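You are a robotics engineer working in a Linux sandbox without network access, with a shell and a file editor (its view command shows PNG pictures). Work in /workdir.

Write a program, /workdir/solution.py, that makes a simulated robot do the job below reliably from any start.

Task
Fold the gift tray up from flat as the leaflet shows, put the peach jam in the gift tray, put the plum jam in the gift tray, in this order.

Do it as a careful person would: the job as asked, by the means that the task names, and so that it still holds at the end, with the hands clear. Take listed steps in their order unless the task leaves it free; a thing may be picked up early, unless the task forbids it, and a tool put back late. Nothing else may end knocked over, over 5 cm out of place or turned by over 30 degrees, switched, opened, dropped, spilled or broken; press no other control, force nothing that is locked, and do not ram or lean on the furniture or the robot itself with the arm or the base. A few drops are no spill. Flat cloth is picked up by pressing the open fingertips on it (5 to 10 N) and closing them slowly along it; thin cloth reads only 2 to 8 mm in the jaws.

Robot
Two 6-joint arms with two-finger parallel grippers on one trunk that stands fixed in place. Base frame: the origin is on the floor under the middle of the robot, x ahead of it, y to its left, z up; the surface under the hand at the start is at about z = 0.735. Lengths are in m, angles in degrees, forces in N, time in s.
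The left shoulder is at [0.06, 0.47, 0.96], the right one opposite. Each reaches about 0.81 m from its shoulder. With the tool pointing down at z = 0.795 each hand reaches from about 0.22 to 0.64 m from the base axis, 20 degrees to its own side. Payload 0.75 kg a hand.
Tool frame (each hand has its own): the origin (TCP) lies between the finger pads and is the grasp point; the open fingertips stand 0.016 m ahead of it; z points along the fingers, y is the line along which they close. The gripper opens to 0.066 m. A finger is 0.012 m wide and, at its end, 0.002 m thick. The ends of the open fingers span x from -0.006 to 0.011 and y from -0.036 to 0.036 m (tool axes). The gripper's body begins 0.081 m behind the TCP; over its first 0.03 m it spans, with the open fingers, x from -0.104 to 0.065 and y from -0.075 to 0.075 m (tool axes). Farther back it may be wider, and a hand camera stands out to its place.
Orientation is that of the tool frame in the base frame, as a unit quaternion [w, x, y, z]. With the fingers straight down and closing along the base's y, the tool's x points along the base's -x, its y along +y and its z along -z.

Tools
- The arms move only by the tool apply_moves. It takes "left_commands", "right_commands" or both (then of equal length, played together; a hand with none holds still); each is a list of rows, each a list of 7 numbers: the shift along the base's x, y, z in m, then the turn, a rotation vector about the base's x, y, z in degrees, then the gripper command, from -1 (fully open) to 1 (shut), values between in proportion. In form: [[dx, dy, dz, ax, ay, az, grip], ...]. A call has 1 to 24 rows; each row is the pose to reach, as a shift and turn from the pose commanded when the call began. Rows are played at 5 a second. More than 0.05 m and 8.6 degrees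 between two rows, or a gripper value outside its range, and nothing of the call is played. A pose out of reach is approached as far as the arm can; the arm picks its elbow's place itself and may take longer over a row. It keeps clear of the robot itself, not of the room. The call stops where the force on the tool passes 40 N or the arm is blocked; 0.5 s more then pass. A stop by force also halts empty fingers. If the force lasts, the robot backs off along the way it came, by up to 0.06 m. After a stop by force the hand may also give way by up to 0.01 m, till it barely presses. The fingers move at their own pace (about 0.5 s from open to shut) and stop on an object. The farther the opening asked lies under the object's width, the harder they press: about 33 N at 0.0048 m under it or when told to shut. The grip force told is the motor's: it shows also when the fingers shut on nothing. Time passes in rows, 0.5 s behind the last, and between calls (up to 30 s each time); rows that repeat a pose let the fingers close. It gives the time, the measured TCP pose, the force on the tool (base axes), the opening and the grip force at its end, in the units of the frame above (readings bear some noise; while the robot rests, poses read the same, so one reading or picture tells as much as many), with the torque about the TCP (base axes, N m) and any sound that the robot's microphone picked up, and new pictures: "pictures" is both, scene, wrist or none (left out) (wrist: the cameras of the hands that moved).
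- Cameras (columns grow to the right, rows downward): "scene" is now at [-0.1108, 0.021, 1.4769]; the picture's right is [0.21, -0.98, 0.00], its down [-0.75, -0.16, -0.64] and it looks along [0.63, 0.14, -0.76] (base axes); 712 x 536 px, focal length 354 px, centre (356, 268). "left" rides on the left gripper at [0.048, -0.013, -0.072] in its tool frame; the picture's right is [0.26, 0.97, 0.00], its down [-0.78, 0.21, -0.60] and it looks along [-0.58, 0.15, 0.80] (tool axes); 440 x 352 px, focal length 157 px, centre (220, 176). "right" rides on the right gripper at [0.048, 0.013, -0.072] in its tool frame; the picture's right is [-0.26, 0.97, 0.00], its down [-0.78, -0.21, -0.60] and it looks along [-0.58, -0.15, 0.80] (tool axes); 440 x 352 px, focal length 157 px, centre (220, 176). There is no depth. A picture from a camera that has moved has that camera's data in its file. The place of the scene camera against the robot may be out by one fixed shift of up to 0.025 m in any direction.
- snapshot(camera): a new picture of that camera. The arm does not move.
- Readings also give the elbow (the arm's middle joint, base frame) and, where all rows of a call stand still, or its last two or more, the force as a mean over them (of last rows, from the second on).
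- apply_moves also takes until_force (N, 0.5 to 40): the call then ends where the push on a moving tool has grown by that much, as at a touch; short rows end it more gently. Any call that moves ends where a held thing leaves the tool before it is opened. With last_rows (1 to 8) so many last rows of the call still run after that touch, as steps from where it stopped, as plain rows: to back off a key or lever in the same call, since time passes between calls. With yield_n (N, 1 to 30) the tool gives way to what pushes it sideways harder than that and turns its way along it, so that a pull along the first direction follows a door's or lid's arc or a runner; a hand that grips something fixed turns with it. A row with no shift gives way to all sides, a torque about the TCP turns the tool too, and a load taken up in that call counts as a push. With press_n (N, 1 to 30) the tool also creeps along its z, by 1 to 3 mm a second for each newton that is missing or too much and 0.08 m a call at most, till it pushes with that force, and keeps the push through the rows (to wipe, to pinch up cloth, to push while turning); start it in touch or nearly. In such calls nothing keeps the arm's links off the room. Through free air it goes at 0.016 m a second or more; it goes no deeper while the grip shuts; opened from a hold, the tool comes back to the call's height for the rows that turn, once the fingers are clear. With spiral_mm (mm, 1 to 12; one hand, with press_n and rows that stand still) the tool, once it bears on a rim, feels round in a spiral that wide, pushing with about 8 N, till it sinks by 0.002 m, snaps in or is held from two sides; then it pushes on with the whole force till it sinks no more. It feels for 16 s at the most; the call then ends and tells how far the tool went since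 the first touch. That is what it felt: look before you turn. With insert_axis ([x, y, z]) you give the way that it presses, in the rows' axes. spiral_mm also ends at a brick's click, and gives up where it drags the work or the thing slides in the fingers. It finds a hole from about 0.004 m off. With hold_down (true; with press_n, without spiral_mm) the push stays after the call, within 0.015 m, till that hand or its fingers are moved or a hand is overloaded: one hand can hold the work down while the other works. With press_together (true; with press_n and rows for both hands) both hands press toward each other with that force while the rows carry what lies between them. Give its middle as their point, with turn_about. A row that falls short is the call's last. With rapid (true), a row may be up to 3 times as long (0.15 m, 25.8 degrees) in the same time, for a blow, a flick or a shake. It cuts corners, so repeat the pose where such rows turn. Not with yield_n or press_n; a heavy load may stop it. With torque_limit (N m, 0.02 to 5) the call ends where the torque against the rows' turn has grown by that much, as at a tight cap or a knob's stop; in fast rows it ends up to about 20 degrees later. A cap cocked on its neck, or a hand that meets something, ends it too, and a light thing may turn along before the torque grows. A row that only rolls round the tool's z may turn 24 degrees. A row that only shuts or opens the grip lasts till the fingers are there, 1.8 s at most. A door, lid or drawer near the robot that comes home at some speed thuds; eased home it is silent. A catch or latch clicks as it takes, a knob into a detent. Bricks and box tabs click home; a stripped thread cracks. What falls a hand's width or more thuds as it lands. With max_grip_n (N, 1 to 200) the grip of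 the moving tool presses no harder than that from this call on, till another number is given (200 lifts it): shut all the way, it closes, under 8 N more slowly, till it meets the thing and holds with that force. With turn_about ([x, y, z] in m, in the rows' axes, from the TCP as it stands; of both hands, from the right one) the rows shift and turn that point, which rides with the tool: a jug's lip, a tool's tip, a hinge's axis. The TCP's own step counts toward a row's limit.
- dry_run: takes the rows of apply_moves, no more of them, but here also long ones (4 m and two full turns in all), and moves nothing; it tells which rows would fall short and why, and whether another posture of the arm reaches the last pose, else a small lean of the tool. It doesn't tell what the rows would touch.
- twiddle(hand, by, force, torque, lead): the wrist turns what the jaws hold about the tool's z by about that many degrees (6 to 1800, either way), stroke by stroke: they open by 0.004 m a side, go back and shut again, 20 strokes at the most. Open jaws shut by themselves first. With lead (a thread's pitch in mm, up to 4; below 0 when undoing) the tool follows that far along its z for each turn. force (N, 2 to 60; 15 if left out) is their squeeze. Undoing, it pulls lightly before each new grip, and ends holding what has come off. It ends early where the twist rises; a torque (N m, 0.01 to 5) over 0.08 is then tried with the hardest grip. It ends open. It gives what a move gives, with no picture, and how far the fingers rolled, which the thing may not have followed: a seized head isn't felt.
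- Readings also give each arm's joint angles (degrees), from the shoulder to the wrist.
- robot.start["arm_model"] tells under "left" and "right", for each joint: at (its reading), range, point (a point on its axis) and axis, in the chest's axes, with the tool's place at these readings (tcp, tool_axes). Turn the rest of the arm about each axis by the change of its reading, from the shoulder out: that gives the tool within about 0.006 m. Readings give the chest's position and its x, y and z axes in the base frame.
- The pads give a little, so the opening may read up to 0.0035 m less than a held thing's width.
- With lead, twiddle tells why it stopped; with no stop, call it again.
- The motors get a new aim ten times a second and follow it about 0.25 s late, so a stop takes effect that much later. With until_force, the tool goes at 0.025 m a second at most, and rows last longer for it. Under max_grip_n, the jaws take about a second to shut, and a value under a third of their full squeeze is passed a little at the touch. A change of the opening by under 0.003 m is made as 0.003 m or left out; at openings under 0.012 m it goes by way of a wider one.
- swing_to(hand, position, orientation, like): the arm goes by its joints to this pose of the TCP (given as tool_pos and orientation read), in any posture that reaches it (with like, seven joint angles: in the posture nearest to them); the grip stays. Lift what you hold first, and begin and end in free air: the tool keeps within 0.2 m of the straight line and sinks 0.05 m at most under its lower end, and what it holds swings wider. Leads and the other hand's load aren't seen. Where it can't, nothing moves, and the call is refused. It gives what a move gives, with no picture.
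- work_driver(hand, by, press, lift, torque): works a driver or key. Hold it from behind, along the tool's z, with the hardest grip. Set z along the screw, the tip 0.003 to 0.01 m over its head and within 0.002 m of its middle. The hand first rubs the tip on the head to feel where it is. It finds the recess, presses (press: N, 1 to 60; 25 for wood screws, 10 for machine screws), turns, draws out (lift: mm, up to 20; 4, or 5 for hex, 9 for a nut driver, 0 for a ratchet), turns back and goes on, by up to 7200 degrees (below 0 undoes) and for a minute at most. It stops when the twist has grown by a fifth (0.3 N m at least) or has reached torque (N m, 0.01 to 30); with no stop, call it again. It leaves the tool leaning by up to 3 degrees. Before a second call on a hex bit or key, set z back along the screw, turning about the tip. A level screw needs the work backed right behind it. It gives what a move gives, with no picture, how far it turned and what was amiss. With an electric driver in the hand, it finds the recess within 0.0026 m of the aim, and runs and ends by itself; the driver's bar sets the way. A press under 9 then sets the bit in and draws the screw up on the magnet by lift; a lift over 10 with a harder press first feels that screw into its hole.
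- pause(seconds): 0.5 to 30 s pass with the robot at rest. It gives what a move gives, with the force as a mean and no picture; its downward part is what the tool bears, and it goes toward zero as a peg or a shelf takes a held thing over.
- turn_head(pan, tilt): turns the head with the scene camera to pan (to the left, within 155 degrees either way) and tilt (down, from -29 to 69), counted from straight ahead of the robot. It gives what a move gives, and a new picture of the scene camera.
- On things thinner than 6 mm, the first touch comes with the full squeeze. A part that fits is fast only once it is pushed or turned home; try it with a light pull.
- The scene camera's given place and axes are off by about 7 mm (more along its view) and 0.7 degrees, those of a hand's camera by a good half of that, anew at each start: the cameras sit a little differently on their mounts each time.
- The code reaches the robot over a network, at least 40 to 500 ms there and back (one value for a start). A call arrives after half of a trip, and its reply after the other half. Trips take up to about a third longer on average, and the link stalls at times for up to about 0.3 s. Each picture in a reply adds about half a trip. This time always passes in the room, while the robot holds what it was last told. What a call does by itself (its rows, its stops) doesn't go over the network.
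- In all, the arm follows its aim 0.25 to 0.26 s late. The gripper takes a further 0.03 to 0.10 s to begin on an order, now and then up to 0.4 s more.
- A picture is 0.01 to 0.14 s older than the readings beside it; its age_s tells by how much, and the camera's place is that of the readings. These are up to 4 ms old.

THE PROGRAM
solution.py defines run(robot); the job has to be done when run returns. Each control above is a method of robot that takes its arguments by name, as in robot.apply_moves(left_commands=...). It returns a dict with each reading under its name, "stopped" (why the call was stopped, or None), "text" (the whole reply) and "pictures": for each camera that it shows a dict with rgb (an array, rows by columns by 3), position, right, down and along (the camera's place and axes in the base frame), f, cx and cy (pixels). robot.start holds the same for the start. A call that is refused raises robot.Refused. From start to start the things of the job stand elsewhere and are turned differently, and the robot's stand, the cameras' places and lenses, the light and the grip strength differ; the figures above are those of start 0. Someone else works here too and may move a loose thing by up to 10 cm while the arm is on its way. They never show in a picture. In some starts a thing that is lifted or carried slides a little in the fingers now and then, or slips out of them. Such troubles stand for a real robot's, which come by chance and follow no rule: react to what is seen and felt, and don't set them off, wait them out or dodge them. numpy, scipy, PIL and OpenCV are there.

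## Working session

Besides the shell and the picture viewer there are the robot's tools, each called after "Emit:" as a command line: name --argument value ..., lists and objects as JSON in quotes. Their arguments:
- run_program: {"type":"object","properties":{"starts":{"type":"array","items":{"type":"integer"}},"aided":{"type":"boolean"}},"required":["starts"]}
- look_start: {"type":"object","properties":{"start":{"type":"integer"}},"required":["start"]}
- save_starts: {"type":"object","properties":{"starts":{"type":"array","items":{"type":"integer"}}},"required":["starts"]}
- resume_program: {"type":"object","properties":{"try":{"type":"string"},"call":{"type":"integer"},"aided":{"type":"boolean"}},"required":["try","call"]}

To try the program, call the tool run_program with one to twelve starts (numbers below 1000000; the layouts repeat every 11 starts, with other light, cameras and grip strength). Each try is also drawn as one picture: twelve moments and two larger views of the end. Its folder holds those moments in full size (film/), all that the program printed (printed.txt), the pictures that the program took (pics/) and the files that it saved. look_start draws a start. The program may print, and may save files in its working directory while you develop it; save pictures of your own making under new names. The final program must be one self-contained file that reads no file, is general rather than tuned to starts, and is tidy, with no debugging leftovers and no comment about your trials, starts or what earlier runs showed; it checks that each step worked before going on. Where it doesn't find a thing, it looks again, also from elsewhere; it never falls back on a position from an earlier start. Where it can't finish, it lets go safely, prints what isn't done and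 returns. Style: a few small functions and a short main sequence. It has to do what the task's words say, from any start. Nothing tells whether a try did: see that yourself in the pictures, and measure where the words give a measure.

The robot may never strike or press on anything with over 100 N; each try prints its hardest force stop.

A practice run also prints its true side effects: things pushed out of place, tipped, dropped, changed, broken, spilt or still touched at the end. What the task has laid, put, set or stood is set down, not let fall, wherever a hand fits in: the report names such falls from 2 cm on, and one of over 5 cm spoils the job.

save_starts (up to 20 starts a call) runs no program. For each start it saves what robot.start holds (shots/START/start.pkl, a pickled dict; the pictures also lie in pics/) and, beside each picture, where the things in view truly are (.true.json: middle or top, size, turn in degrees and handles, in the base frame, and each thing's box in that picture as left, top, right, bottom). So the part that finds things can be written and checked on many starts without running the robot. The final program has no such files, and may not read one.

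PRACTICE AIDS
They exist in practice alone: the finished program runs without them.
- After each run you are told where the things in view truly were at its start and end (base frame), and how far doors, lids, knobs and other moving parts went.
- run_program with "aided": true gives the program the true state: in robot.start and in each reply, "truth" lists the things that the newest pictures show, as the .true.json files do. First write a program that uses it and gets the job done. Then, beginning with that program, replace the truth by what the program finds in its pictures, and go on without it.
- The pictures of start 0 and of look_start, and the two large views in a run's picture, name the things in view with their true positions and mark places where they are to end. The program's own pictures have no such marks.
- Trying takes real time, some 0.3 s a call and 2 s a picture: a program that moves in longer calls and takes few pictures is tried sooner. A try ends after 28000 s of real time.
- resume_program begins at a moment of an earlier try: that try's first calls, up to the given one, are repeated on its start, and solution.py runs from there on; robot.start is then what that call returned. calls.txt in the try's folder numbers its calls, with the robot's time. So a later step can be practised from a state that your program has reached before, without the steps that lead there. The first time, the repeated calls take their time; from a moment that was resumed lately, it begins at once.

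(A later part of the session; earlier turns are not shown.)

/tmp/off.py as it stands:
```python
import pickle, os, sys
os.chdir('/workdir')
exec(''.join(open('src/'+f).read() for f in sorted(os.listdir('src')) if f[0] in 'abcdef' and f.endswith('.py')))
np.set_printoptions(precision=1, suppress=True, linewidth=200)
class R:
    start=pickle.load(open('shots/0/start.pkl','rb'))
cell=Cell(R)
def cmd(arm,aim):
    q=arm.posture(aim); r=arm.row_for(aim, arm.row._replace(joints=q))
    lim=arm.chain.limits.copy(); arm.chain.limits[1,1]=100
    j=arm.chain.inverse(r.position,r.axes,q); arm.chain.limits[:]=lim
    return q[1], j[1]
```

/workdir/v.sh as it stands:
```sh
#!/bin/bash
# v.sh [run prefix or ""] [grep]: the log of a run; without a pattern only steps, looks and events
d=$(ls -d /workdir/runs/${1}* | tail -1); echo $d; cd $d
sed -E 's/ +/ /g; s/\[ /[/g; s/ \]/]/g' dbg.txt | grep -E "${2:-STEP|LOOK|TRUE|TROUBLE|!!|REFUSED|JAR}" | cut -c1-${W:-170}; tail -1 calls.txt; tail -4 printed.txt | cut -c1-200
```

```bash
cd /workdir; cat src/c_cell.py src/e_jar.py src/f_main.py src/z_dev.py
```

```text
# ---------------------------------------------------------------- the robot

HEAD_POSES = (8, 52), (-18, 52), (32, 48), (8, 64)


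class Cell:
    """The robot's latest readings, its arms, and what it believes about the tray."""

    def __init__(self, robot):
        self.robot, self.now, self.belief = robot, robot.start, Belief()
        self.left, self.right = self.arms = Arm(self, "left"), Arm(self, "right")
        self.mounts, self.jars, self.head, self.clicks = {}, {}, None, 0
        self.tries = dict.fromkeys(END, 5)     # how often each end may still be pressed till its tabs click

    def other(self, arm):
        return self.right if arm is self.left else self.left

    def call(self, name, **arguments):
        try:
            reply = getattr(self.robot, name)(**arguments)
        except self.robot.Refused as refusal:
            raise Trouble(str(refusal)) from None
        if "left_tool_pos" in reply:
            self.now = reply
        self.clicks += reply["text"].count("click")
        return reply

    def play(self, aims, step=0.02, carrying=False, **options):
        """Lead one arm, or both in step, through their aims."""
        rows = {arm: [] for arm in aims}
        for legs in zip(*(arm.plan(way, step) for arm, way in aims.items())):
            for arm, leg in zip(aims, legs):
                rows[arm] += leg + leg[-1:] * (max(map(len, legs)) - len(leg))
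        while any(rows.values()):
            reply = self.call("apply_moves", **{f"{arm.name}_commands": arm.commands(rows[arm][:24]) for arm in rows}, **options)
            stop = reply["stopped"] or ("out of reach" in reply["text"] and "a pose is out of reach")
            where = re.search(r"stopped in row (\d+)", reply["text"])
            played = int(where[1]) if where else 24
            for arm in rows:
                arm.row = rows[arm][:played][-1]
                del rows[arm][:played - bool(stop)]
            if stop and (carrying or "left the tool" not in stop):
                for arm in self.arms:
                    arm.anchor()
                raise Trouble(stop)
            for arm in self.arms if stop else ():
                arm.swing(arm.row)

    def wait(self, seconds):
        self.call("pause", seconds=seconds)

    def let_go(self):
        """Free both hands and draw them back along their fingers, the one that holds the work down last."""
        for arm in sorted(self.arms, key=lambda arm: arm.aim.resting):
            if arm.aim.tip[2] < TABLE + 0.12:
                free = arm.aim.raised(0).opened(max(arm.aim.jaws, min(OPEN, arm.width() + 20) * (arm.width() > 1)))
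                arm.move(free, free, free.by(-0.04 * free.axes[:, 2]), free.by(0.04 * (UP - free.axes[:, 2])), max_grip_n=200)

    def park(self):
        for arm in self.arms:
            if norm(arm.aim.tip - arm.parked().tip) > 0.03:
                arm.travel(arm.parked())

    def turn_head(self, pose):
        if pose != self.head:
            self.call("turn_head", pan=pose[0], tilt=pose[1])
            self.belief.loosen(CAMERA["scene"], [0.002] * 3 + [0.3] * 3)
            self.head = pose

    def view(self, arm=None):
        """A new picture from an arm's camera, or from the scene camera."""
        name = arm.name if arm else "scene"
        view = self.call("snapshot", camera=name)["pictures"][name]
        if arm:
            if name not in self.mounts:
                self.mounts[name] = find_mount(view, arm)
            place, axes = arm.read_pose()
            view = displaced(view, np.r_[axes @ self.mounts[name][:3], axes @ self.mounts[name][3:]])
            view.update(tcp=place, jacobian=arm.chain.forward(arm.read_joints())[2])
        distance = norm(view["position"] - vec(*self.belief.mean[:2], TABLE)) if arm else 0.9
        return dict(view, name=name, pixel_area=(100 * distance / view["f"]) ** 2, **colour_maps(view["rgb"]))

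    def learn(self, method, *views):
        """Run one of the belief's methods, and pass on to the arms what it tells of their offsets."""
        before = [arm.offsets.copy() for arm in self.arms]
        worked = method(*views)
        for arm, offsets in zip(self.arms, before):
            arm.correct(arm.offsets - offsets)
        return worked

    def without_jars(self, view):
        camera, rgb = corrected(view, self.belief.mean), view["rgb"].copy()
        for top in self.jars.values():
            rgb[jar_mask(camera, top, -0.006, JAR_HEIGHT + 0.006, JAR_RADIUS + 0.008)] = 0
        return dict(view, **colour_maps(rgb))

    def look(self, *arms):
        """Look at the tray with the scene camera and these arms' cameras."""
        self.belief.loosen(POSE, (0.004, 0.004, 1.6))
        for arm in arms:
            self.belief.loosen(CAMERA[arm.name], [0.1] * 3 + [0.4] * 3)
        if not self.learn(self.belief.update, [self.without_jars(self.view(arm)) for arm in (None, *arms)]):
            raise Trouble("the tray is not as expected")

    def find_tray(self):
        self.park()
        for pose in HEAD_POSES:
            self.turn_head(pose)
            if self.learn(self.belief.search, self.without_jars(self.view())):
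                return
            self.belief.doubt_creases()
        raise Trouble("the tray is not to be seen")

# ---------------------------------------------------------------- the jars

JAR_RADIUS, JAR_HEIGHT, BOARD = 0.025, 0.071, 0.012
GRIP_DEPTH = 0.032                     # how far under the lid's top the fingertips go
SPOTS = {"peach": 38, "plum": -38}     # mm along the tray


def jar_maps(view):
    """Where a picture shows gold lid, either jam, white label or the dark robot, judged against the table's colour."""
    logs = np.log(cv2.GaussianBlur(view["rgb"].astype("f4"), (0, 0), 0.7) + 6)
    places = back_project(view, pixel_grid(view), TABLE)
    wood = (abs(places[..., :2] - (0.45, 0.05)) < (0.22, 0.35)).all(-1) & (view["vote"] < 0)
    if wood.sum() < 200:
        raise Trouble("the table is not in view")
    red, green, blue = np.moveaxis(logs - np.median(logs[wood], 0), 2, 0)
    warm, yellow = red - green, green - blue
    lid = (0.35 * yellow - warm > 0.095) & (yellow > -0.2) & (green > -1.5)
    return dict(lid=lid, peach=(warm > 0.07) & (warm < 0.65) & (yellow > 0.22) & (green > -1.3) & ~lid,
                plum=(warm > 0.03) & (warm + yellow < -0.12) & (green < -0.6),
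                label=(warm < -0.08) & (yellow < -0.2) & (green > -0.6), dark=red < -1.3)


def jar_mask(view, top, upper, lower, radius=JAR_RADIUS):
    """The pixels of a standing jar between two depths under its top."""
    ring = np.array([top + radius * heading(angle) for angle in range(0, 360, 15)])
    points, mask = np.r_[ring - upper * UP, ring - lower * UP], np.zeros(view["vote"].shape, "u1")
    if ((points - view["position"]) @ view["along"]).min() > 0.01:
        cv2.fillConvexPoly(mask, cv2.convexHull(np.round(project(view, points) * 16).astype("i4")), 1, shift=4)
    return mask.view(bool)


def spot_jar(view, kind, rise=0):
    """The middle of the lid of that standing jar in a picture, or None; its height is fitted in steps of `rise`."""
    maps = jar_maps(view)
    lid_vote = np.where(maps["lid"], 1, np.where(maps["dark"], 0, -1))
    body_vote = np.where(maps[kind] | maps["label"], 1, np.where(maps["dark"] | maps["lid"], 0, -1))

    def parts(top):
        return jar_mask(view, top, 0, 0), jar_mask(view, top, 0.012, 0.05) & ~jar_mask(view, top, 0, 0.012)

    def score(top):
        lid, body = parts(top)
        return lid_vote[lid].sum() + 0.5 * body_vote[body].sum()

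    labels, count = ndimage.label(ndimage.binary_opening(maps["lid"]))
    found = []
    for middle in ndimage.center_of_mass(labels > 0, labels, range(1, count + 1)):
        top = back_project(view, np.array(middle[::-1]), TABLE + BOARD / 2 + JAR_HEIGHT)
        if (abs(top[:2] - (0.47, 0.05)) < (0.28, 0.45)).all() and maps["lid"][parts(top)[0]].sum() > 0.3 * parts(top)[0].sum() > 0:
            top = climb(score, top, vec(0.004, 0.004, 0))
            if rise:
                ray = (top - view["position"]) / (top - view["position"])[2]
                frame = np.c_[np.eye(3)[:, :2], ray]
                top = top + frame @ climb(lambda x: score(top + frame @ x), np.zeros(3), vec(0.002, 0.002, rise))
            lid, body = parts(top)
            own, other = (maps[name][body].sum() for name in sorted(SPOTS, key=kind.__ne__))
            if maps["lid"][lid].mean() > 0.55 and own > max(other, 0.04 * body.sum()):
                found.append((maps["lid"][lid].mean() + own / body.sum(), *top))
    return np.array(max(found)[1:]) if found else None


def jar_aim(arm, top, above=0):
    """The fingers round a jar, tilted away from the shoulder to reach far."""
    outward = bearing(top - arm.shoulder)
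    return Aim(top + 0.004 * heading(outward) - GRIP_DEPTH * UP, hand_axes(outward, outward, 20), OPEN).raised(above)


def note_jars(cell, arm=None):
    view = corrected(cell.view(arm), cell.belief.mean)
    cell.jars.update({kind: top for kind in SPOTS if (top := spot_jar(view, kind)) is not None})


def find_jar(cell, kind):
    """Look for a jar with the scene camera, and failing that with the hand's camera from above."""
    cell.park()
    cell.jars.pop(kind, None)
    for pose in HEAD_POSES:
        if kind not in cell.jars:
            cell.turn_head(pose)
            note_jars(cell)
    for place in (0.45, 0.3), (0.4, 0.1), (0.55, 0.2), (0.35, -0.05):
        if kind not in cell.jars:
            cell.left.travel(jar_aim(cell.left, vec(*place, TABLE + 0.23)))
            note_jars(cell, cell.left)
    if kind not in cell.jars:
        raise Trouble(f"the {kind} jam is not to be seen")
    cell.find_tray()
    return cell.jars[kind]


def in_tray(cell, top):
    x, y, yaw = cell.belief.mean[POSE]
    return (abs((top - vec(x, y, 0)) @ turned(UP * yaw))[:2] < (0.07, 0.04)).all()


def pick_jar(cell, kind, top):
    arm = cell.left
    for _ in range(4):
        arm.travel(jar_aim(arm, top, 65).by(-0.02 * heading(bearing(top - arm.shoulder))))
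        before, top = top, spot_jar(corrected(cell.view(arm), cell.belief.mean), kind, 0.004)
        if top is None:
            raise Trouble(f"the {kind} jam is gone")
        if norm(top - before) < 0.015:
            break
    arm.fly(jar_aim(arm, top, 50), jar_aim(arm, top))
    arm.move(*[arm.aim.opened(SHUT)] * 3, max_grip_n=200)
    if not holds_jar(arm):
        raise Trouble(f"the {kind} jam was missed")


def holds_jar(arm):
    return arm.aim.jaws == SHUT and arm.width() > 35


def set_down(arm, aim):
    """Lower the held jar till it stands, and let go of it."""
    aim = aim.opened(SHUT)
    arm.move(aim.raised(15), carrying=True)
    arm.move(aim, aim.raised(-2).leaning(0), aim.raised(-2).leaning(3), step=0.005, carrying=True)
    arm.move(*[arm.aim.opened(64)] * 3)
    arm.move(aim.raised(20).opened(64), aim.raised(70).opened(64))


def pack_jar(cell, kind):
    arm = cell.left
    top = find_jar(cell, kind)
    if not in_tray(cell, top):
        pick_jar(cell, kind, top)
        grip = arm.aim

        def spot(above):
            x, y, yaw = cell.belief.mean[POSE]
            return jar_aim(arm, vec(x, y, TABLE + CARD + JAR_HEIGHT) + SPOTS[kind] / 1000 * heading(yaw), above).opened(SHUT)

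        try:
            arm.travel(spot(72), height=0.135, carrying=True)
            cell.jars[kind] = arm.aim.tip + GRIP_DEPTH * UP
            cell.look(arm)
            arm.move(spot(70), carrying=True)
            set_down(arm, spot(0))
        finally:
            if holds_jar(arm):
                arm.travel(grip.raised(40), height=0.135, carrying=True)
                set_down(arm, grip)
        if not in_tray(cell, find_jar(cell, kind)):
            raise Trouble(f"the {kind} jam is not in the tray")


# ---------------------------------------------------------------- the job

def attempt(cell, task, *arguments):
    """Do a task, beginning anew with the hands clear after any trouble."""
    for _ in range(10):
        try:
            task(cell, *arguments)
            return True
        except Trouble as trouble:
            print("Beginning anew:", trouble)
            with suppress(Trouble):
                cell.let_go()
    return False


def run(robot):
    cell = Cell(robot)
    for arm in cell.arms:
        arm.swing(arm.row_for(arm.parked(), arm.row._replace(joints=arm.posture(arm.parked()))))
    job = [("fold the gift tray", fold_tray),
           ("put the peach jam in the tray", pack_jar, "peach"),
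           ("put the plum jam in the tray", pack_jar, "plum")]
    while job and attempt(cell, *job[0][1:]):
        job.pop(0)
    with suppress(Trouble):
        cell.park()
    print("Not done: " + "; ".join(step[0] for step in job) if job else "All done.")


# ======================= DEV ONLY =======================
import pickle as _pk, time as _time, sys as _sys
from PIL import Image as _Im
np.set_printoptions(precision=3, suppress=True, linewidth=200)
_N = [0]; _T = {}; _OFF = [np.zeros(3)]
_NAMES = ['back wall','front wall','right back ear','right front ear','left back ear','left front ear','right outer wall','right wall top','right inner wall','left outer wall','left wall top','left inner wall']
_SHORT = 'w+ w- e++ e+- e-+ e-- o+ t+ i+ o- t- i-'.split()
def _log(*a):
    with open('dbg.txt', 'a') as f: print(*a, file=f)
def _truth(cell):
    g = _T.get('gift tray')
    if not g: return None
    yaw = g['yaw']; a = np.array([_T.get('gift tray ' + n, {}).get('now', 0) for n in _NAMES], float)
    if abs(wrap(yaw - cell.belief.mean[2])) > 90: a = a[[1,0,5,4,3,2,9,10,11,6,7,8]]; yaw += 180
    return np.r_[g['centre'][:2], cell.belief.mean[2] + wrap(yaw - cell.belief.mean[2]), a]
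def _fmt(s):
    if s is None: return ''
    return '(%.0f %.0f %.0f) ' % (s[0]*1000, s[1]*1000, s[2]) + ' '.join('%s%.0f' % (n + ':', a) for n, a in zip(_SHORT, s[3:15]) if abs(a) > 1.5)
def _dump(cell):
    d = {k: v for k, v in cell.__dict__.items() if k not in ('robot', 'now', 'left', 'right', 'arms', 'belief')}
    arms = [dict({k: v for k, v in a.__dict__.items() if k not in ('cell', 'chain', 'row')}, row=(tuple(a.row.aim),) + tuple(a.row[1:]), chain=a.chain.__dict__) for a in cell.arms]
    _pk.dump((d, cell.belief.__dict__, arms, _T), open('state%03d.pkl' % _N[0], 'wb'))
def _load(robot, path):
    d, b, arms, T = _pk.load(open(path, 'rb')); _N[0] = int(path[-7:-4]); _T.update(T)
    cell = Cell.__new__(Cell); cell.__dict__.update(d); cell.robot, cell.now = robot, robot.start
    cell.belief = Belief(); cell.belief.__dict__.update(b); out = []
    for a in arms:
        arm = Arm.__new__(Arm); arm.__dict__.update(a); arm.cell = cell; arm.chain = Chain.__new__(Chain); arm.chain.__dict__.update(a['chain'])
        arm.row = Row(Aim(*a['row'][0]), *a['row'][1:]); out.append(arm)
    cell.left, cell.right = cell.arms = tuple(out)
    return cell
_call0 = Cell.call; _HEARD = []
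def _call(cell, name, **k):
    _dump(cell)
    try: r = _call0(cell, name, **k)
    except Trouble as t: _log('REFUSED', name, t); raise
    _N[0] += 1
    for t in r.get('truth') or []: _T[t['name']] = t
    extra = [l[:160] for l in r['text'].split('\n') if name in ('apply_moves', 'swing_to', 'pause') and not l.startswith(('left_', 'right_', 'clock', 'chest', 'head pan', 'left joints', 'right joints', 'stops so far'))]
    if extra: _log('  #%d !!' % _N[0], *extra)
    return r
Cell.call = _call
_play0 = Cell.play
def _play(cell, aims, *a, **k):
    try: _play0(cell, aims, *a, **k)
    finally:
        f = _sys._getframe(1)
        while f.f_code.co_name in ('move', 'fly', 'travel', 'wrapped'): f = f.f_back
        m = cell.belief.mean; Y = turned(UP * m[2]).T
        for arm in aims:
            tip = arm.aim_of(arm.read_joints() + arm.offsets, 0).tip
            _log('  #%d %s %s' % (_N[0], arm.name[0], f.f_code.co_name), np.round(1000 * Y @ (arm.aim.tip - vec(m[0], m[1], TABLE))).astype(int), 'd', np.round(1000 * Y @ (tip - arm.aim.tip)).astype(int),
                 'F%.0f' % norm(arm.read('wrist_force')), 'w%.1f' % arm.width(), ('hold %s' % np.round(Y @ cell.other(arm).read('wrist_force')).astype(int)) if len(aims) == 1 and cell.other(arm).aim.resting else '', '|', _fmt(_truth(cell)))
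Cell.play = _play
def _overlay(view, est, name):
    cam = corrected(view, est); im = cv2.resize(view['rgb'], None, fx=2, fy=2, interpolation=cv2.INTER_CUBIC)
    for o, a, b, n, shape in panels(est):
        P = o + (shape[:, :1] * a + shape[:, 1:] * b) / 1000
        if ((P - cam['position']) @ cam['along']).min() > 0.012: cv2.polylines(im, [np.round(((project(cam, P) + .5) * 2 - .5) * 16).astype('i4')], True, (0, 255, 255), 1, cv2.LINE_AA, 4)
    _Im.fromarray(im).save(name, quality=85)
_fine0 = Belief.fine_fit; _CELL = []
def _fine(b, views, prior, est):
    t0 = _time.time(); mean, cov, pts = _fine0(b, views, prior, est); cell = _CELL[0]
    _pk.dump((dict(b.__dict__), [{k: v for k, v in w.items() if k not in ('redness', 'ratio', 'red', 'vote')} for w in views], _truth(cell)), open('look%03d.pkl' % _N[0], 'wb'))
    _log(' LOOK #%d %s pts %d agr %.2f' % (_N[0], ''.join(v['name'][0] for v in views), pts, agreement(views, mean)), _fmt(mean), np.round(mean[18:21], 1), np.round(mean[24:27], 1))
    _log(' TRUE', _fmt(_truth(cell)))
    for v in views: _overlay(v, mean, 'o%03d_%s.jpg' % (_N[0], v['name']))
    return mean, cov, pts
Belief.fine_fit = _fine
_init0 = Cell.__init__
def _init(cell, robot):
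    _init0(cell, robot); _CELL[:] = [cell]
    for t in robot.start.get('truth') or []: _T[t['name']] = t
Cell.__init__ = _init
def _trace(name):
    f = globals()[name]
    def wrapped(*a, **k):
        _log('STEP #%d' % _N[0], name, *[x.name if isinstance(x, Arm) else x for x in a[1:] if isinstance(x, (Arm, str, int))])
        try: return f(*a, **k)
        except Trouble as t: _log('TROUBLE #%d' % _N[0], name, t); raise
    globals()[name] = wrapped
for _n in 'shove_blank carry_tray fold_wall fold_ears fold_end fold_tray pack_jar'.split():
    if _n in globals(): _trace(_n)
def _resume(robot, path):
    cell = _load(robot, path); _CELL[:] = [cell]; return cell
_spot0 = spot_jar
def spot_jar(view, kind, rise=0):
    t = _spot0(view, kind, rise); g = _T.get(kind + ' jam', {})
    _Im.fromarray(view['rgb']).save('j%03d_%s.png' % (_N[0], view['name']))
    _log(' JAR #%d' % _N[0], kind, view['name'], None if t is None else np.round(t * 1000).astype(int), 'true', g.get('centre'), 'tilt', g.get('tilt'))
    return t
```

```bash
cd /workdir; cat src/d_fold.py
```

```text
# ---------------------------------------------------------------- folding

WALLS_POSE = vec(0.42, -0.075, 0)      # the long walls face the arms
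ENDS_POSE = vec(0.34, -0.1, -90)       # the ends face the arms
SCOOP_Y = -0.095                       # where the left hand can lean far out without nearing the jars
ROLL_Y = -0.05                         # where either hand can lean in over an end


class Side:
    """The side of the tray that faces an arm. Places are (outward, ahead, up) in mm from the tray's middle."""

    def __init__(self, arm, shift=0):
        x, y, yaw = arm.cell.belief.mean[POSE]
        self.middle, self.yaw, self.sign = vec(x, y, TABLE) + shift, wrap(yaw, 90), arm.sign
        self.out = heading(self.yaw + 90 * self.sign)

    def place(self, out, ahead, up):
        return self.middle + (out * self.out + ahead * heading(self.yaw) + up * UP) / 1000

    def hand(self, out, ahead, up, jaws, look, tilt, toward=90):
        """The camera faces `look` and the fingers tilt `toward`, both in degrees from ahead round to this side."""
        axes = hand_axes(self.yaw + self.sign * look, self.yaw + self.sign * toward, tilt)
        return Aim(self.place(out, ahead, up), axes, jaws)

    def outer(self, out, ahead, up, lean, jaws):
        """The hand leans outward and closes across the side; its outer fingertip is at the place."""
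        c, s = cos_sin(lean)
        return self.hand(out - c * jaws / 2, ahead, up + s * jaws / 2, jaws, 0, -lean)

    def inner(self, out, ahead, up, lean, jaws):
        """The same for the inner fingertip."""
        return self.outer(out, ahead, up, lean, -jaws).opened(jaws)

    def over_wall(self, ahead, up, jaws):
        """The other hand, set to grip a long wall while this side's end is folded."""
        return self.hand(-30, ahead, up, jaws, -90, 20)


def approach(cell, *aims):
    """Bring the hands to where a step begins, and see from there that it is still the right step."""
    step, place = next_step(cell), cell.belief.mean[:2].copy()
    for arm, aim in aims:
        arm.travel(aim)
    cell.look(*(arm for arm, _ in aims))
    if next_step(cell) != step or norm(cell.belief.mean[:2] - place) > 0.03:
        raise Trouble("the tray has changed")


def shove_blank(cell):
    """Turn and push the flat blank by two fingertips in opposite notches of its outline."""
    state = cell.belief.mean
    state[2] = wrap(state[2], 180)
    sense = 1 if state[2] < 0 else -1

    def pin(arm, pose, gap, up, jaws=SHUT):
        tip = vec(*pose[:2], TABLE) + (arm.sign * ((54 + gap) * heading(pose[2] + 90) - sense * (142 + gap) * heading(pose[2])) + up * UP) / 1000
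        outward = (tip - arm.shoulder)[:2]
        return Aim(tip, hand_axes(bearing(outward), bearing(outward), np.clip(200 * (norm(outward) - 0.47), 0, 40)), jaws)

    approach(cell, *((arm, pin(arm, state[POSE], 16, 80, OPEN)) for arm in cell.arms))
    start = cell.belief.mean[POSE]
    end = WALLS_POSE + np.r_[np.clip(WALLS_POSE[:2] - start[:2], -0.007, 0.007), 5 * sense]
    poses = np.linspace(start, end, int(max(abs(end - start) / (0.006, 0.006, 2))) + 2)[1:]
    cell.belief.expect(POSE, WALLS_POSE, (0.012, 0.012, 6))
    cell.play({arm: [pin(arm, start, 16, up) for up in (80, 80, 20, 2)] for arm in cell.arms})
    cell.play({arm: [pin(arm, pose, 9, 2) for pose in poses] for arm in cell.arms}, press_n=2)
    cell.play({arm: [pin(arm, end, 14, 15), pin(arm, end, 16, 80)] for arm in cell.arms})
    for arm in cell.arms:
        arm.swing(arm.row)
    cell.look(*cell.arms)


def carry_tray(cell, goal):
    """Lift the tray a little by a standing wall, and set it down in another pose."""
    state = cell.belief.mean
    side = -1 if state[WALL[-1]] > STANDING else 1
    arm = cell.right if side < 0 else cell.left

    def grip(pose, up):
        tip = vec(*pose[:2], TABLE) + (57 * side * heading(pose[2] + 90) + up * UP) / 1000
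        return Aim(tip, hand_axes(pose[2]), SHUT)

    cell.other(arm).travel(cell.other(arm).parked())
    approach(cell, (arm, grip(state[POSE], 90).opened(40)))
    start = cell.belief.mean[POSE]
    way = goal - start
    poses = [start + way * (t ** 3, t ** 3, t) + vec(0.02 * np.sin(np.pi * t), 0, 0)
             for t in np.linspace(0, 1, int(max(abs(way) / (0.02, 0.02, 5))) + 2)]
    grip_wall(arm, grip(start, 25), side * heading(start[2] + 90))
    cell.belief.expect(POSE, goal, (0.01, 0.01, 4))
    arm.move(*(grip(pose, 40) for pose in poses), grip(goal, 25), carrying=True)
    release_wall(arm)
    cell.look(arm)


def pry_wall(cell, arm):
    """Press a fingertip against a lying wall's edge and draw it up by friction, as far as it will follow."""
    side, crease = Side(arm), WALL[arm.sign]
    lean, grip = (12, 10) if cell.belief.mean[crease] < 3 else (20, 8)
    inward, down = -1.5 * grip * side.out, -6 * UP
    cell.belief.expect(crease, 15, 8, WALL_GUESSES)
    arm.fly(*(side.outer(116, -15, up, lean, 60) for up in (50, 25)), max_grip_n=200)
    arm.fly(side.outer(116, -15, 10, lean, 60))
    touch = side.outer(116, -15, 2, lean, 60)
    arm.move(touch, touch.leaning(6), step=0.008)
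    arm.move(arm.aim.opened(SHUT), max_grip_n=4)
    jaws = arm.width()

    def edge(angle):
        c, s = cos_sin(angle)
        return side.outer(56.5 + 53.5 * c, -15, 2 + 53.5 * s, lean, jaws).opened(SHUT).pushing(inward)

    arm.move(*[edge(0).leaning(0).pushing(inward + down)] * 2, max_grip_n=grip)
    for first, last in (3, 22), (22, 26), (26, 32), (32, 55), (55, 55):
        arm.move(*map(edge, np.linspace(first, last, 10)))
        if arm.width() < 2:
            break
    arm.move(*(arm.aim.by(side.out * out + UP * up).opened(OPEN) for out, up in ((0.004, 0), (0.02, 0), (0.04, 0.01))), max_grip_n=200)
    arm.fly(side.outer(135, -15, 65, 20, 60))


def overfold_wall(cell, arm):
    """Fold a wall far past upright and hold it there, so that it springs back to stand."""
    side, crease = Side(arm), WALL[arm.sign]
    first = cell.belief.mean[crease]
    c, s = cos_sin(first)

    def finger(out, up):
        return side.outer(56.5 + out, 25, up, 38, SHUT)

    def behind(angle):
        c, s = cos_sin(angle)
        return finger(42 * c + 4 * s, 1.5 + 42 * s - 4 * c)

    cell.belief.expect(crease, 85, 6, WALL_GUESSES)
    cell.belief.expect([EAR[end, arm.sign] for end in END], -12, 8)
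    arm.fly(finger(53.5 * c + 22, 53.5 * s + 32), finger(53.5 * c + 22, 53.5 * s + 12),
            finger(53.5 * c + 14, max(4, min(53.5 * s - 16, 42 * s))))
    arm.move(*map(behind, np.linspace(first + 15, 162, int((162 - first) / 6) + 1)), step=0.012)
    cell.wait(6)
    arm.move(*map(behind, np.linspace(162, 70, 8)), finger(45, 50), finger(60, 80), step=0.012)


def grip_wall(arm, grip, outward):
    """Take a long wall, which may lean outward, between the jaws; that sets it upright."""
    around = grip.by(0.005 * outward).opened(40)
    arm.fly(around.raised(65), around)
    arm.move(grip.opened(40), grip, max_grip_n=25)
    if arm.width() < 0.8:
        raise Trouble("a long wall was missed")


def release_wall(arm):
    free = arm.aim._replace(push=0 * UP)
    arm.move(free, free.opened(34), free.opened(34), max_grip_n=200)
    arm.move(arm.aim.raised(65))


def floor_pin(side):
    return side.hand(-8, -15, 4.5, SHUT, -70, 24, 68)


def pin_floor(holder, side):
    press = floor_pin(side)
    holder.fly(press.raised(85), press.raised(22))
    holder.move(press, press.leaning(0), press.leaning(24), press.leaning(24))


def scoop_wall(cell, arm):
    """Lift the blank by its standing wall, lay the other wall's edge on a slanted finger, and sweep that wall up."""
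    holder, side = cell.other(arm), Side(arm)
    grip_wall(holder, side.hand(-57, 0, 25, SHUT, 0, 0), -side.out)
    cell.belief.expect(1, SCOOP_Y, 0.004)
    cell.belief.expect([WALL[arm.sign], WALL[-arm.sign]], (30, 77), 6)
    cell.belief.expect(WALL[arm.sign], 30, 6, WALL_GUESSES)
    side = Side(arm)
    holder.move(holder.aim.raised(12), side.hand(-62, 0, 65, SHUT, 0, 16), carrying=True)
    arm.fly(*(side.outer(122, 25, up, 40, 60) for up in (70, 30, 5)))
    arm.move(side.outer(92, 25, 5, 40, 60), step=0.01)
    holder.move(side.hand(-59, 0, 26, SHUT, 0, 8), step=0.008, carrying=True)
    release_wall(holder)
    pin_floor(holder, side)
    arm.move(*(side.outer(out, 25, up, lean, 60) for out, up, lean in ((88, 18, 35), (80, 30, 30), (66, 40, 25))), step=0.005)
    cell.wait(1)
    arm.move(side.outer(86, 25, 31, 30, 60), side.outer(120, 25, 35, 30, 60), side.outer(135, 25, 65, 20, 60))
    cell.look(arm)


def fold_wall(cell, arm):
    holder, crease, side = cell.other(arm), WALL[arm.sign], Side(arm)
    scoop = cell.belief.mean[crease] < PRIED and cell.belief.mean[WALL[-arm.sign]] > STANDING
    approach(cell, (arm, side.outer(125, -15, 75, 12, 60)),
             (holder, side.hand(-62, 0, 90, 40, 0, 0) if scoop else floor_pin(side).raised(85)))
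    if scoop:
        scoop_wall(cell, arm)
    else:
        pin_floor(holder, Side(arm))
        for _ in range(5):
            if cell.belief.mean[crease] < PRIED:
                pry_wall(cell, arm)
                cell.look(arm)
    if cell.belief.mean[crease] < PRIED:
        raise Trouble("a long wall stays down")
    overfold_wall(cell, arm)
    holder.move(holder.aim.leaning(0), holder.aim.raised(85))
    cell.look(*cell.arms)


def fold_ear(cell, arm, side, wall):
    """Swing an ear far in with the shut fingers and hold it there, so that it springs back to lie across the end."""

    def behind(angle, gap=7, up=25):
        c, s = cos_sin(angle)
        return side.outer(90 + 40 * c + gap * s, wall * (56.5 - 40 * s + gap * c), up, 20, SHUT)

    cell.belief.expect(EAR[-arm.sign, wall], 80, 6, EAR_GUESSES)
    cell.belief.loosen(WALL[wall], 5)
    arm.fly(behind(0, 42, 75), behind(0, 42, 30))
    arm.move(*map(behind, np.linspace(0, 140, 16)))
    cell.wait(4)
    arm.move(*map(behind, np.linspace(140, 75, 5)), behind(65), behind(65, up=75))


def fold_ears(cell, arm):
    """Fold in the ears of one end, while the other hand's open fingers hold the floor down and the walls apart."""
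    holder = cell.other(arm)

    def prop(up, jaws):
        return Side(arm).hand(-12, 0, up, jaws, -90, 22)

    approach(cell, (arm, Side(arm).outer(150, -98, 85, 20, SHUT)), (holder, prop(90, 40)))
    side, press = Side(arm), prop(4.5, OPEN)
    holder.fly(prop(90, 40), prop(20, 40))
    holder.move(*[press.raised(8)] * 3, press, press.leaning(0), press.leaning(10), press.leaning(10))
    for wall in -1, 1:
        if cell.belief.mean[EAR[-arm.sign, wall]] < STANDING:
            fold_ear(cell, arm, side, wall)
    holder.move(*[holder.aim.opened(30)] * 3, press.leaning(0).opened(30), press.raised(85).opened(30))
    cell.belief.loosen(POSE, (0.005, 0.005, 2))
    cell.look(*cell.arms)


def slide_tray(cell, holder, y):
    """Slide the held tray sideways, and hold it down there."""
    shift, held = vec(0, y - cell.belief.mean[1], 0), holder.aim
    if norm(shift) > 0.012:
        cell.belief.expect(1, y, 0.003)
        holder.move(held.leaning(0), held.raised(3), held.raised(3).by(shift), held.by(shift), carrying=True)
    holder.move(holder.aim.leaning(0), holder.aim.leaning(14))


def raise_flap(cell, arm):
    """Lift the tray, slip a finger under the flat end flap, and sweep it up over the ears."""
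    holder, side = cell.other(arm), Side(arm)
    held = holder.aim.raised(0)

    def finger(out, up, lean=32, jaws=OPEN):
        return side.outer(out, -12, up, lean, jaws)

    def under(angle):
        (c, s), radius = cos_sin(angle), np.interp(angle, (0, 30, 90), (102, 94, 86))
        return finger(94 + radius * c, radius * s, np.interp(angle, (30, 90), (32, 24)))

    cell.belief.expect(END[-arm.sign], FLAP_RAISED, 6, FLAP_GUESSES)
    holder.move(held.raised(30), carrying=True)
    arm.fly(finger(222, 70), finger(222, 30), finger(220, 4))
    arm.move(finger(197, 4), finger(195, 10))
    holder.move(held, held.leaning(14), carrying=True)
    arm.move(*map(under, np.arange(8, 93, 7)), step=0.014)
    cell.wait(2)
    arm.move(finger(80, 85, 26, 58), finger(66, 79, 28, 52), step=0.005)
    cell.wait(2)
    arm.move(finger(100, 85, 24, 60), finger(145, 90, 20), finger(165, 128, 20))


def roll_flap(cell, arm):
    """Push the raised flap up, over and down into the tray, then pinch it against the outer wall."""
    side, creases = Side(arm), END[-arm.sign]
    reach, height = np.array(cos_sin(np.cumsum(cell.belief.mean[creases]))) @ (53.2, 6.7, 51) + (93.2, 1.5)
    cell.belief.expect(creases, FLAP_LOCKED, 4, FLAP_GUESSES)
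    arm.fly(*(side.inner(max(reach, 135) + 14, 0, up, 35, 60) for up in (max(height + 15, 95), 80)))
    over = ((112, 82, 35, 60, 0), (88, 82, 35, 60, 0), (68, 77, 35, 60, 0), (55, 66, 34, 58, 2), (49, 53, 30, 56, 4),
            (50, 41, 24, 51, 5), (56, 30, 17, 43, 5), (60, 22, 6, 40, 4), (64, 13, -6, 37, 3))
    arm.move(*(side.inner(out, 0, up, lean, jaws).pushing(-force * UP) for out, up, lean, jaws, force in over), step=0.012)
    arm.move(*(side.outer(103.5, 0, 17, -12, jaws).pushing(-3 * UP) for jaws in (36, 36, 32, 28, 24, 21, 18, 17)))


def seat_tabs(cell, arm, pinch):
    """Squeeze the doubled end wall to bring the tabs over their slots, then stroke it downward in a lighter pinch."""
    side = Side(arm)
    arm.move(side.hand(90, 0, max(20, 1000 * (arm.aim.tip[2] - TABLE)), 18, 0, 3), side.hand(90, 0, 26, 18, 0, 0))
    arm.move(*[arm.aim.opened(SHUT)] * 3, max_grip_n=18)
    arm.move(*[arm.aim] * 2, max_grip_n=pinch)
    arm.move(*(side.hand(90, 0, up, SHUT, 0, 0).leaning(1.3 * pinch) for up in (24, 20, 20, 16, 16, 12, 12)))
    arm.move(*[arm.aim.raised(0).opened(24)] * 2, max_grip_n=200)


def press_ridge(arm):
    top = Side(arm).hand(88, 0, 56, SHUT, 90, 0)
    arm.fly(arm.aim.raised(65), top.raised(23), top.raised(8))
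    arm.move(top, top.leaning(0), *[top.leaning(14)] * 3, top.leaning(0), top.raised(25))


def fold_end(cell, arm):
    holder, end = cell.other(arm), -arm.sign
    approach(cell, (arm, Side(arm).outer(222, -12, 75, 32, OPEN)), (holder, Side(arm).over_wall(-62, 90, 40)))
    side, clicks = Side(arm), cell.clicks
    for wall in (-1,) if closed(cell, end) or closed(cell, -end) else (1, -1):
        grip_wall(holder, side.over_wall(56.5 * wall, 25, SHUT), wall * heading(side.yaw))
        cell.belief.expect(WALL[wall], 89, 3)
        if wall > 0:
            release_wall(holder)
    if cell.belief.mean[END[end][0]] < RAISED:
        if arm is cell.left:
            slide_tray(cell, holder, ENDS_POSE[1])
        raise_flap(cell, arm)
    arm.fly(Side(arm, vec(0, ROLL_Y - cell.belief.mean[1], 0)).inner(170, 0, 115, 35, 60))
    slide_tray(cell, holder, ROLL_Y)
    cell.look(arm)
    if cell.belief.mean[END[end][0]] < RAISED:
        raise Trouble("an end flap stays down")
    if closed(cell, end):
        arm.fly(Side(arm).hand(90, 0, 85, 30, 0, 0), Side(arm).hand(90, 0, 26, 30, 0, 0))
    else:
        roll_flap(cell, arm)
    try:
        for pinch in 6, 9:
            if cell.clicks == clicks:
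                seat_tabs(cell, arm, pinch)
        press_ridge(arm)
    finally:
        cell.tries[end] = cell.tries[end] - 1 if cell.clicks == clicks else 0
    arm.fly(Side(arm).outer(170, -12, 90, 25, 40))
    release_wall(holder)
    cell.look(*cell.arms)


def closed(cell, end):
    outer, top, inner = cell.belief.mean[END[end]]
    return outer > 78 and top + inner > 150


def next_step(cell):
    """What the leaflet asks for next, and with which arm or to which pose; None once the tray is folded."""
    state = cell.belief.mean
    for arm in cell.right, cell.left:
        if state[WALL[arm.sign]] < STANDING:
            if (abs(state[POSE] - WALLS_POSE) < (0.022, 0.016, 9)).all():
                return fold_wall, arm
            return (carry_tray, tuple(WALLS_POSE)) if state[WALL[-arm.sign]] > STANDING else (shove_blank,)
    steps = [(fold_ears, arm) for arm in (cell.right, cell.left)
             if not closed(cell, -arm.sign) and min(state[EAR[-arm.sign, wall]] for wall in WALL) < STANDING]
    steps += [(fold_end, arm) for arm in (cell.left, cell.right)
              if not closed(cell, -arm.sign) or cell.tries[-arm.sign] > 0]
    if not (abs(state[POSE] - ENDS_POSE - (0, 0.02, 0)) < (0.025, 0.05, 12)).all():
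        return carry_tray, tuple(ENDS_POSE)
    return steps[0] if steps else None


def fold_tray(cell):
    cell.find_tray()
    for _ in range(20):
        if not (step := next_step(cell)):
            return
        step[0](cell, *step[1:])
    raise Trouble("the tray does not come together")
```

```bash
cd /workdir; ls runs | tail -12; ls runs/078_start2 | grep -c look; cat mont.py; ls shots; ls dev | head -40; nproc; python3 /tmp/t.py
```

```text
071_start1
071_start2
071_start3
072_start2
073_start2
074_start2
075_start2
076_start2
077_start2
078_start2
078_start3
078_start4
35
import sys
from PIL import Image, ImageDraw
# usage: mont.py out cols scale rot180 files...
out=sys.argv[1]; cols=int(sys.argv[2]); s=float(sys.argv[3]); rot=int(sys.argv[4]); fs=sys.argv[5:]
ims=[Image.open(f).convert('RGB') for f in fs]
ims=[i.rotate(180) if rot and i.size[0]==440 else i for i in ims]
ims=[i.resize((int(i.size[0]*s),int(i.size[1]*s)),Image.LANCZOS) for i in ims]
w=max(i.size[0] for i in ims); h=max(i.size[1] for i in ims)
M=Image.new('RGB',(w*cols,h*((len(ims)+cols-1)//cols)))
for k,i in enumerate(ims):
    ImageDraw.Draw(i).text((3,3),fs[k].split('/')[-1],fill=(255,255,0))
    M.paste(i,((k%cols)*w,(k//cols)*h))
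M.save(out)
0
1
10
11
12
13
14
15
16
17
18
19
2
3
4
5
6
7
8
9
build.sh
col.py
des.py
des2.py
des3.py
des4.py
des5.py
des6.py
des7.py
des8.py
des9.py
e1.py
e10.py
e11.py
e12.py
e13.py
e14.py
e15.py
e16.py
e17.py
e18.py
e19.py
e2.py
e20.py
e21.py
e22.py
e23.py
e24.py
e25.py
e26.py
e27.py
e28.py
e29.py
e3.py
e30.py
e31.py
e32.py
e33.py
e34.py
e35.py
2
endright [ 315. -130. -102.] a pose is out of reach
wallL [442. -95.  -9.] a pose is out of reach
earsleft [ 365. -130. -102.] a pose is out of reach
earsright [ 365. -130. -102.] a pose is out of reach
endright [ 365. -130. -102.] a pose is out of reach
wallL [442. -95.  -9.] a pose is out of reach
('left', 'pin_floor') [99.   2.7 40.3 99.  67.6 35.7]
('left', 'scoop_wall') [99.   1.6 27.3 99.  58.1 99. ]
('left', 'overfold_wall') [99.   6.2 45.4 99.  69.6 99. ]
('left', 'fold_ears') [99.   4.3 34.9 99.  49.1  9.9]
('left', 'fold_ear') [99.   1.8 18.9 99.  46.6 90.5]
('left', 'fold_end') [99.  20.8 40.9 99.  49.1  2.8]
('left', 'raise_flap') [99.  13.3 44.5 76.4 65.5  4.1]
('left', 'grip_wall') [99.   2.5 17.7 99.  47.9  3.1]
('left', 'release_wall') [99.   7.7 30.8 99.  59.   9.3]
('left', 'slide_tray') [99.  13.8 55.4 99.  78.3  4.5]
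('left', 'shove_blank') [99.   3.1 43.  99.  49.1 99. ]
```

```bash
cd /workdir; ./v.sh 078_start2 | head -120
```

```text
/workdir/runs/078_start2
STEP #2 fold_tray
 LOOK #4 s pts 272 agr 0.95 (434 -135 35) [0. 0. 0.] [0. 0. 0.]
 TRUE (418 -121 35) 
STEP #4 shove_blank
 LOOK #9 slr pts 589 agr 0.98 (419 -122 35) [-0.2 -0.1 -2.] [-0.1 0.4 -0.5]
 TRUE (418 -121 35) 
 LOOK #17 slr pts 388 agr 0.95 (416 -62 1) [-0. 0. -2.3] [-0.1 0.4 -0.2]
 TRUE (415 -61 1) 
STEP #17 fold_wall right
 LOOK #23 srl pts 542 agr 0.94 (415 -61 1) [0.3 0.3 -2.7] [-0.1 0.3 0.3]
 TRUE (415 -61 1) 
 LOOK #37 sr pts 328 agr 0.96 (419 -58 2) w-:7 [0.3 0.3 -2.6] [-0.1 0.1 0.2]
 TRUE (418 -58 2) w-:8
 LOOK #51 sr pts 320 agr 0.95 (419 -57 2) w-:36 [0.3 0.3 -2.6] [-0.1 0.2 0.2]
 TRUE (418 -57 2) w-:36
 LOOK #59 slr pts 530 agr 0.89 (419 -57 3) w-:88 e+-:-19 e--:-18 [0.3 0.3 -2.6] [0. 0.3 -0.1]
 TRUE (418 -57 3) w-:87 e+-:-18 e--:-18
STEP #59 carry_tray
 LOOK #63 sr pts 329 agr 0.96 (420 -57 3) w-:88 e+-:-18 e--:-18 [0.2 0.4 -2.6] [-0.2 0.4 0.4]
 TRUE (418 -57 3) w-:87 e+-:-18 e--:-18
 LOOK #70 sr pts 319 agr 0.95 (423 -75 -1) w-:88 e+-:-18 e--:-18 [0.2 0.4 -2.6] [-0.3 0.5 0.5]
 TRUE (421 -75 0) w-:88 e+-:-18 e--:-18
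STEP #70 fold_wall left
 LOOK #75 slr pts 429 agr 0.95 (423 -75 -1) w-:88 e+-:-18 e--:-18 [0.1 0.6 -2.7] [-0.3 0.5 0.6]
 TRUE (421 -75 -0) w-:88 e+-:-18 e--:-18
 LOOK #90 sl pts 306 agr 0.95 (425 -98 -2) w+:26 w-:79 e+-:-18 e--:-18 [0. 0.6 -2.8] [-0.3 0.5 0.6]
 TRUE (422 -99 -1) w+:27 w-:80 e+-:-18 e--:-18
 LOOK #99 slr pts 474 agr 0.94 (424 -103 -4) w+:87 w-:80 e++:-14 e+-:-18 e-+:-13 e--:-18 [-0. 0.6 -2.9] [-0.2 0.4 0.4]
 TRUE (423 -102 -3) w+:86 w-:80 e++:-13 e+-:-18 e-+:-13 e--:-18
STEP #99 carry_tray
 LOOK #103 sr pts 281 agr 0.94 (425 -103 -4) w+:87 w-:80 e++:-14 e+-:-18 e-+:-13 e--:-18 [-0. 0.6 -2.9] [-0.4 0.5 0.6]
 TRUE (423 -102 -3) w+:86 w-:80 e++:-13 e+-:-18 e-+:-13 e--:-18
 LOOK #110 sr pts 296 agr 0.91 (341 -97 -90) w+:87 w-:80 e++:-14 e+-:-18 e-+:-13 e--:-18 [-0. 0.5 -2.9] [-0.4 0.4 0.2]
 TRUE (339 -98 -90) w+:86 w-:88 e++:-13 e+-:-18 e-+:-13 e--:-18
STEP #110 fold_ears right
 LOOK #115 srl pts 506 agr 0.94 (342 -97 -89) w+:87 w-:81 e++:-14 e+-:-18 e-+:-13 e--:-18 [0.2 -0. -2.6] [-0.6 0.3 -0.]
 TRUE (339 -98 -90) w+:86 w-:88 e++:-13 e+-:-18 e-+:-13 e--:-18
 LOOK #129 slr pts 517 agr 0.96 (343 -102 -90) w+:79 w-:80 e++:84 e+-:79 e-+:-13 e--:-18 [0. -0.1 -2.4] [-0.5 0.1 0.4]
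 TRUE (342 -102 -91) w+:79 w-:82 e++:84 e+-:82 e-+:-13 e--:-18
STEP #129 fold_ears left
 LOOK #134 slr pts 484 agr 0.88 (343 -102 -91) w+:80 w-:81 e++:84 e+-:82 e-+:-13 e--:-18 [-0.3 0.3 -2.1] [-0.7 0. 0.6]
 TRUE (342 -102 -91) w+:79 w-:82 e++:84 e+-:82 e-+:-13 e--:-18
 LOOK #148 slr pts 481 agr 0.96 (334 -102 -91) w+:78 w-:82 e++:84 e+-:82 e-+:80 [-0.4 0.1 -1.7] [-0.6 0.1 0.6]
 TRUE (333 -102 -91) w+:78 w-:82 e++:84 e+-:82 e-+:82 e--:78
STEP #148 fold_ears left
 LOOK #153 slr pts 447 agr 0.89 (334 -103 -91) w+:78 w-:82 e++:84 e+-:82 e-+:80 [-0.5 -0. -1.7] [-0.8 0.2 0.7]
 TRUE (333 -102 -91) w+:78 w-:82 e++:84 e+-:82 e-+:82 e--:78
 LOOK #163 slr pts 487 agr 0.95 (324 -102 -91) w+:79 w-:80 e++:84 e+-:82 e-+:80 e--:81 [-0.2 -0.1 -1.9] [-0.8 0.5 0.6]
 TRUE (323 -102 -91) w+:78 w-:80 e++:84 e+-:82 e-+:82 e--:80
STEP #163 fold_end left
 LOOK #168 slr pts 495 agr 0.96 (324 -102 -91) w+:78 w-:80 e++:84 e+-:82 e-+:80 e--:81 [-0.3 -0.1 -1.9] [-0.7 0.6 0.6]
 TRUE (323 -102 -91) w+:78 w-:80 e++:84 e+-:82 e-+:82 e--:80
 LOOK #189 sl pts 306 agr 0.91 (327 -46 -91) w+:85 w-:90 e++:84 e+-:82 e-+:80 e--:81 o-:51 t-:20 [-0.2 0. -1.5] [-0.7 0.6 0.5]
 TRUE (326 -47 -91) w+:84 w-:90 e++:83 e+-:82 e-+:83 e--:86 o-:49 t-:21
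 #201 !! heard: click, click
 LOOK #210 slr pts 381 agr 0.94 (325 -48 -90) w+:87 w-:89 e++:84 e+-:82 e-+:80 e--:81 o-:87 t-:86 i-:93 [-0.4 0.3 -1.7] [-0.6 0.6 0.4]
 TRUE (324 -47 -90) w+:88 w-:90 e++:83 e+-:82 e-+:90 e--:90 o-:89 t-:89 i-:90
STEP #210 fold_end right
 LOOK #215 srl pts 355 agr 0.94 (325 -47 -90) w+:87 w-:89 e++:84 e+-:82 e-+:80 e--:81 o-:87 t-:87 i-:93 [-0.6 0.2 -1.7] [-0.6 0.8 0.3]
 TRUE (324 -47 -90) w+:88 w-:90 e++:83 e+-:82 e-+:90 e--:90 o-:89 t-:89 i-:90
 LOOK #230 sr pts 267 agr 0.91 (327 -46 -90) w+:87 w-:91 e++:84 e+-:82 e-+:80 e--:81 o+:51 t+:17 o-:87 t-:87 i-:92 [-0.6 0.2 -1.8] [-0.5 0.7 0.3]
 TRUE (327 -45 -90) w+:88 w-:90 e++:85 e+-:87 e-+:90 e--:90 o+:50 t+:17 o-:89 t-:89 i-:90
 #233 !! stopped in row 9 (right hand): the held thing left the tool; the commanded pose is now the measured one
 #250 !! heard: click, click
 LOOK #259 slr pts 327 agr 0.93 (327 -45 -90) w+:88 w-:90 e++:84 e+-:83 e-+:80 e--:81 o+:88 t+:86 i+:93 o-:87 t-:87 i-:92 [-0.8 0.3 -2.] [-0.5 1.2 0.3]
 TRUE (326 -46 -90) w+:89 w-:90 e++:90 e+-:90 e-+:90 e--:90 o+:90 t+:84 i+:95 o-:90 t-:89 i-:90
STEP #259 pack_jar peach
 JAR #262 peach scene [398 232 812] true [0.396, 0.23, 0.782] tilt 0
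 JAR #262 plum scene [475 311 812] true [0.475, 0.308, 0.782] tilt 0
 LOOK #263 s pts 157 agr 0.94 (327 -46 -90) w+:88 w-:90 e++:84 e+-:83 e-+:80 e--:81 o+:88 t+:87 i+:93 o-:87 t-:87 i-:92 [-0.8 0.2 -2.] [-0.5 1.2 0.3]
 TRUE (326 -46 -90) w+:89 w-:90 e++:90 e+-:90 e-+:90 e--:90 o+:90 t+:84 i+:95 o-:90 t-:89 i-:90
 JAR #265 peach left None true [0.396, 0.23, 0.782] tilt 0
TROUBLE #265 pack_jar the peach jam is gone
STEP #266 pack_jar peach
 JAR #268 peach scene [402 232 812] true [0.396, 0.23, 0.782] tilt 0
 JAR #268 plum scene [476 309 812] true [0.475, 0.308, 0.782] tilt 0
 LOOK #269 s pts 158 agr 0.94 (327 -46 -90) w+:88 w-:90 e++:84 e+-:83 e-+:80 e--:81 o+:88 t+:87 i+:93 o-:87 t-:87 i-:92 [-0.7 0.2 -2.] [-0.5 1.2 0.2]
 TRUE (326 -46 -90) w+:89 w-:90 e++:90 e+-:90 e-+:90 e--:90 o+:90 t+:84 i+:95 o-:90 t-:89 i-:90
 JAR #271 peach left [401 228 808] true [0.396, 0.23, 0.782] tilt 0
 LOOK #276 sl pts 166 agr 0.96 (327 -46 -90) w+:88 w-:90 e++:84 e+-:83 e-+:80 e--:81 o+:88 t+:87 i+:93 o-:87 t-:87 i-:92 [-0.5 0.3 -2.1] [-0.5 1.2 0.2]
 TRUE (326 -46 -90) w+:89 w-:90 e++:90 e+-:90 e-+:90 e--:90 o+:90 t+:84 i+:95 o-:90 t-:89 i-:90
 JAR #283 peach scene [324 -78 812] true [0.324, -0.078, 0.773] tilt 0
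 JAR #283 plum scene [476 311 812] true [0.475, 0.308, 0.782] tilt 0
 LOOK #284 s pts 149 agr 0.91 (327 -46 -90) w+:88 w-:90 e++:84 e+-:83 e-+:80 e--:81 o+:88 t+:87 i+:93 o-:87 t-:87 i-:92 [-0.5 0.2 -2.1] [-0.5 1.1 0.2]
 TRUE (326 -46 -90) w+:89 w-:90 e++:90 e+-:90 e-+:90 e--:90 o+:90 t+:84 i+:95 o-:90 t-:89 i-:90
STEP #284 pack_jar plum
 JAR #285 peach scene [324 -77 812] true [0.324, -0.078, 0.773] tilt 0
 JAR #285 plum scene [476 308 812] true [0.475, 0.308, 0.782] tilt 0
 LOOK #286 s pts 147 agr 0.91 (327 -46 -90) w+:88 w-:90 e++:84 e+-:83 e-+:80 e--:81 o+:88 t+:87 i+:93 o-:87 t-:87 i-:92 [-0.5 0.2 -2.1] [-0.5 1.1 0.2]
 TRUE (326 -46 -90) w+:89 w-:90 e++:90 e+-:90 e-+:90 e--:90 o+:90 t+:84 i+:95 o-:90 t-:89 i-:90
 JAR #288 plum left [479 306 814] true [0.475, 0.308, 0.782] tilt 0
 LOOK #293 sl pts 193 agr 0.92 (327 -46 -90) w+:88 w-:90 e++:84 e+-:83 e-+:82 e--:81 o+:89 t+:88 i+:93 o-:87 t-:87 i-:92 [-0.8 0.2 -2.] [-0.4 1.1 0.2]
 TRUE (326 -46 -90) w+:89 w-:90 e++:90 e+-:90 e-+:90 e--:90 o+:90 t+:84 i+:95 o-:90 t-:89 i-:90
 JAR #300 peach scene [325 -77 812] true [0.324, -0.078, 0.773] tilt 0
 JAR #300 plum scene [323 -1 812] true [0.324, -0.002, 0.773] tilt 0
 LOOK #301 s pts 139 agr 0.86 (327 -46 -90) w+:88 w-:90 e++:84 e+-:83 e-+:82 e--:81 o+:88 t+:88 i+:92 o-:87 t-:87 i-:92 [-0.8 0.2 -2.] [-0.4 1.1 0.2]
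 TRUE (326 -46 -90) w+:89 w-:90 e++:90 e+-:90 e-+:90 e--:90 o+:90 t+:84 i+:95 o-:90 t-:89 i-:90
 LOOK #303 s pts 168 agr 0.87 (333 -50 -90) w+:90 w-:90 e++:84 e+-:83 e-+:82 e--:81 o+:89 t+:88 i+:92 o-:87 t-:87 i-:92 [-0.8 0.2 -2.] [-0.4 1.1 0.2]
 TRUE (326 -46 -90) w+:89 w-:90 e++:90 e+-:90 e-+:90 e--:90 o+:90 t+:84 i+:95 o-:90 t-:89 i-:90
 LOOK #305 s pts 130 agr 0.90 (321 -46 -90) w+:90 w-:91 e++:84 e+-:83 e-+:82 e--:81 o+:90 t+:88 i+:92 o-:86 t-:87 i-:92 [-0.8 0.2 -2.] [-0.4 1.1 0.2]
 TRUE (326 -46 -90) w+:89 w-:90 e++:90 e+-:90 e-+:90 e--:90 o+:90 t+:84 i+:95 o-:90 t-:89 i-:90
305 542.8 s snapshot
Beginning anew: the peach jam is gone
All done.
```

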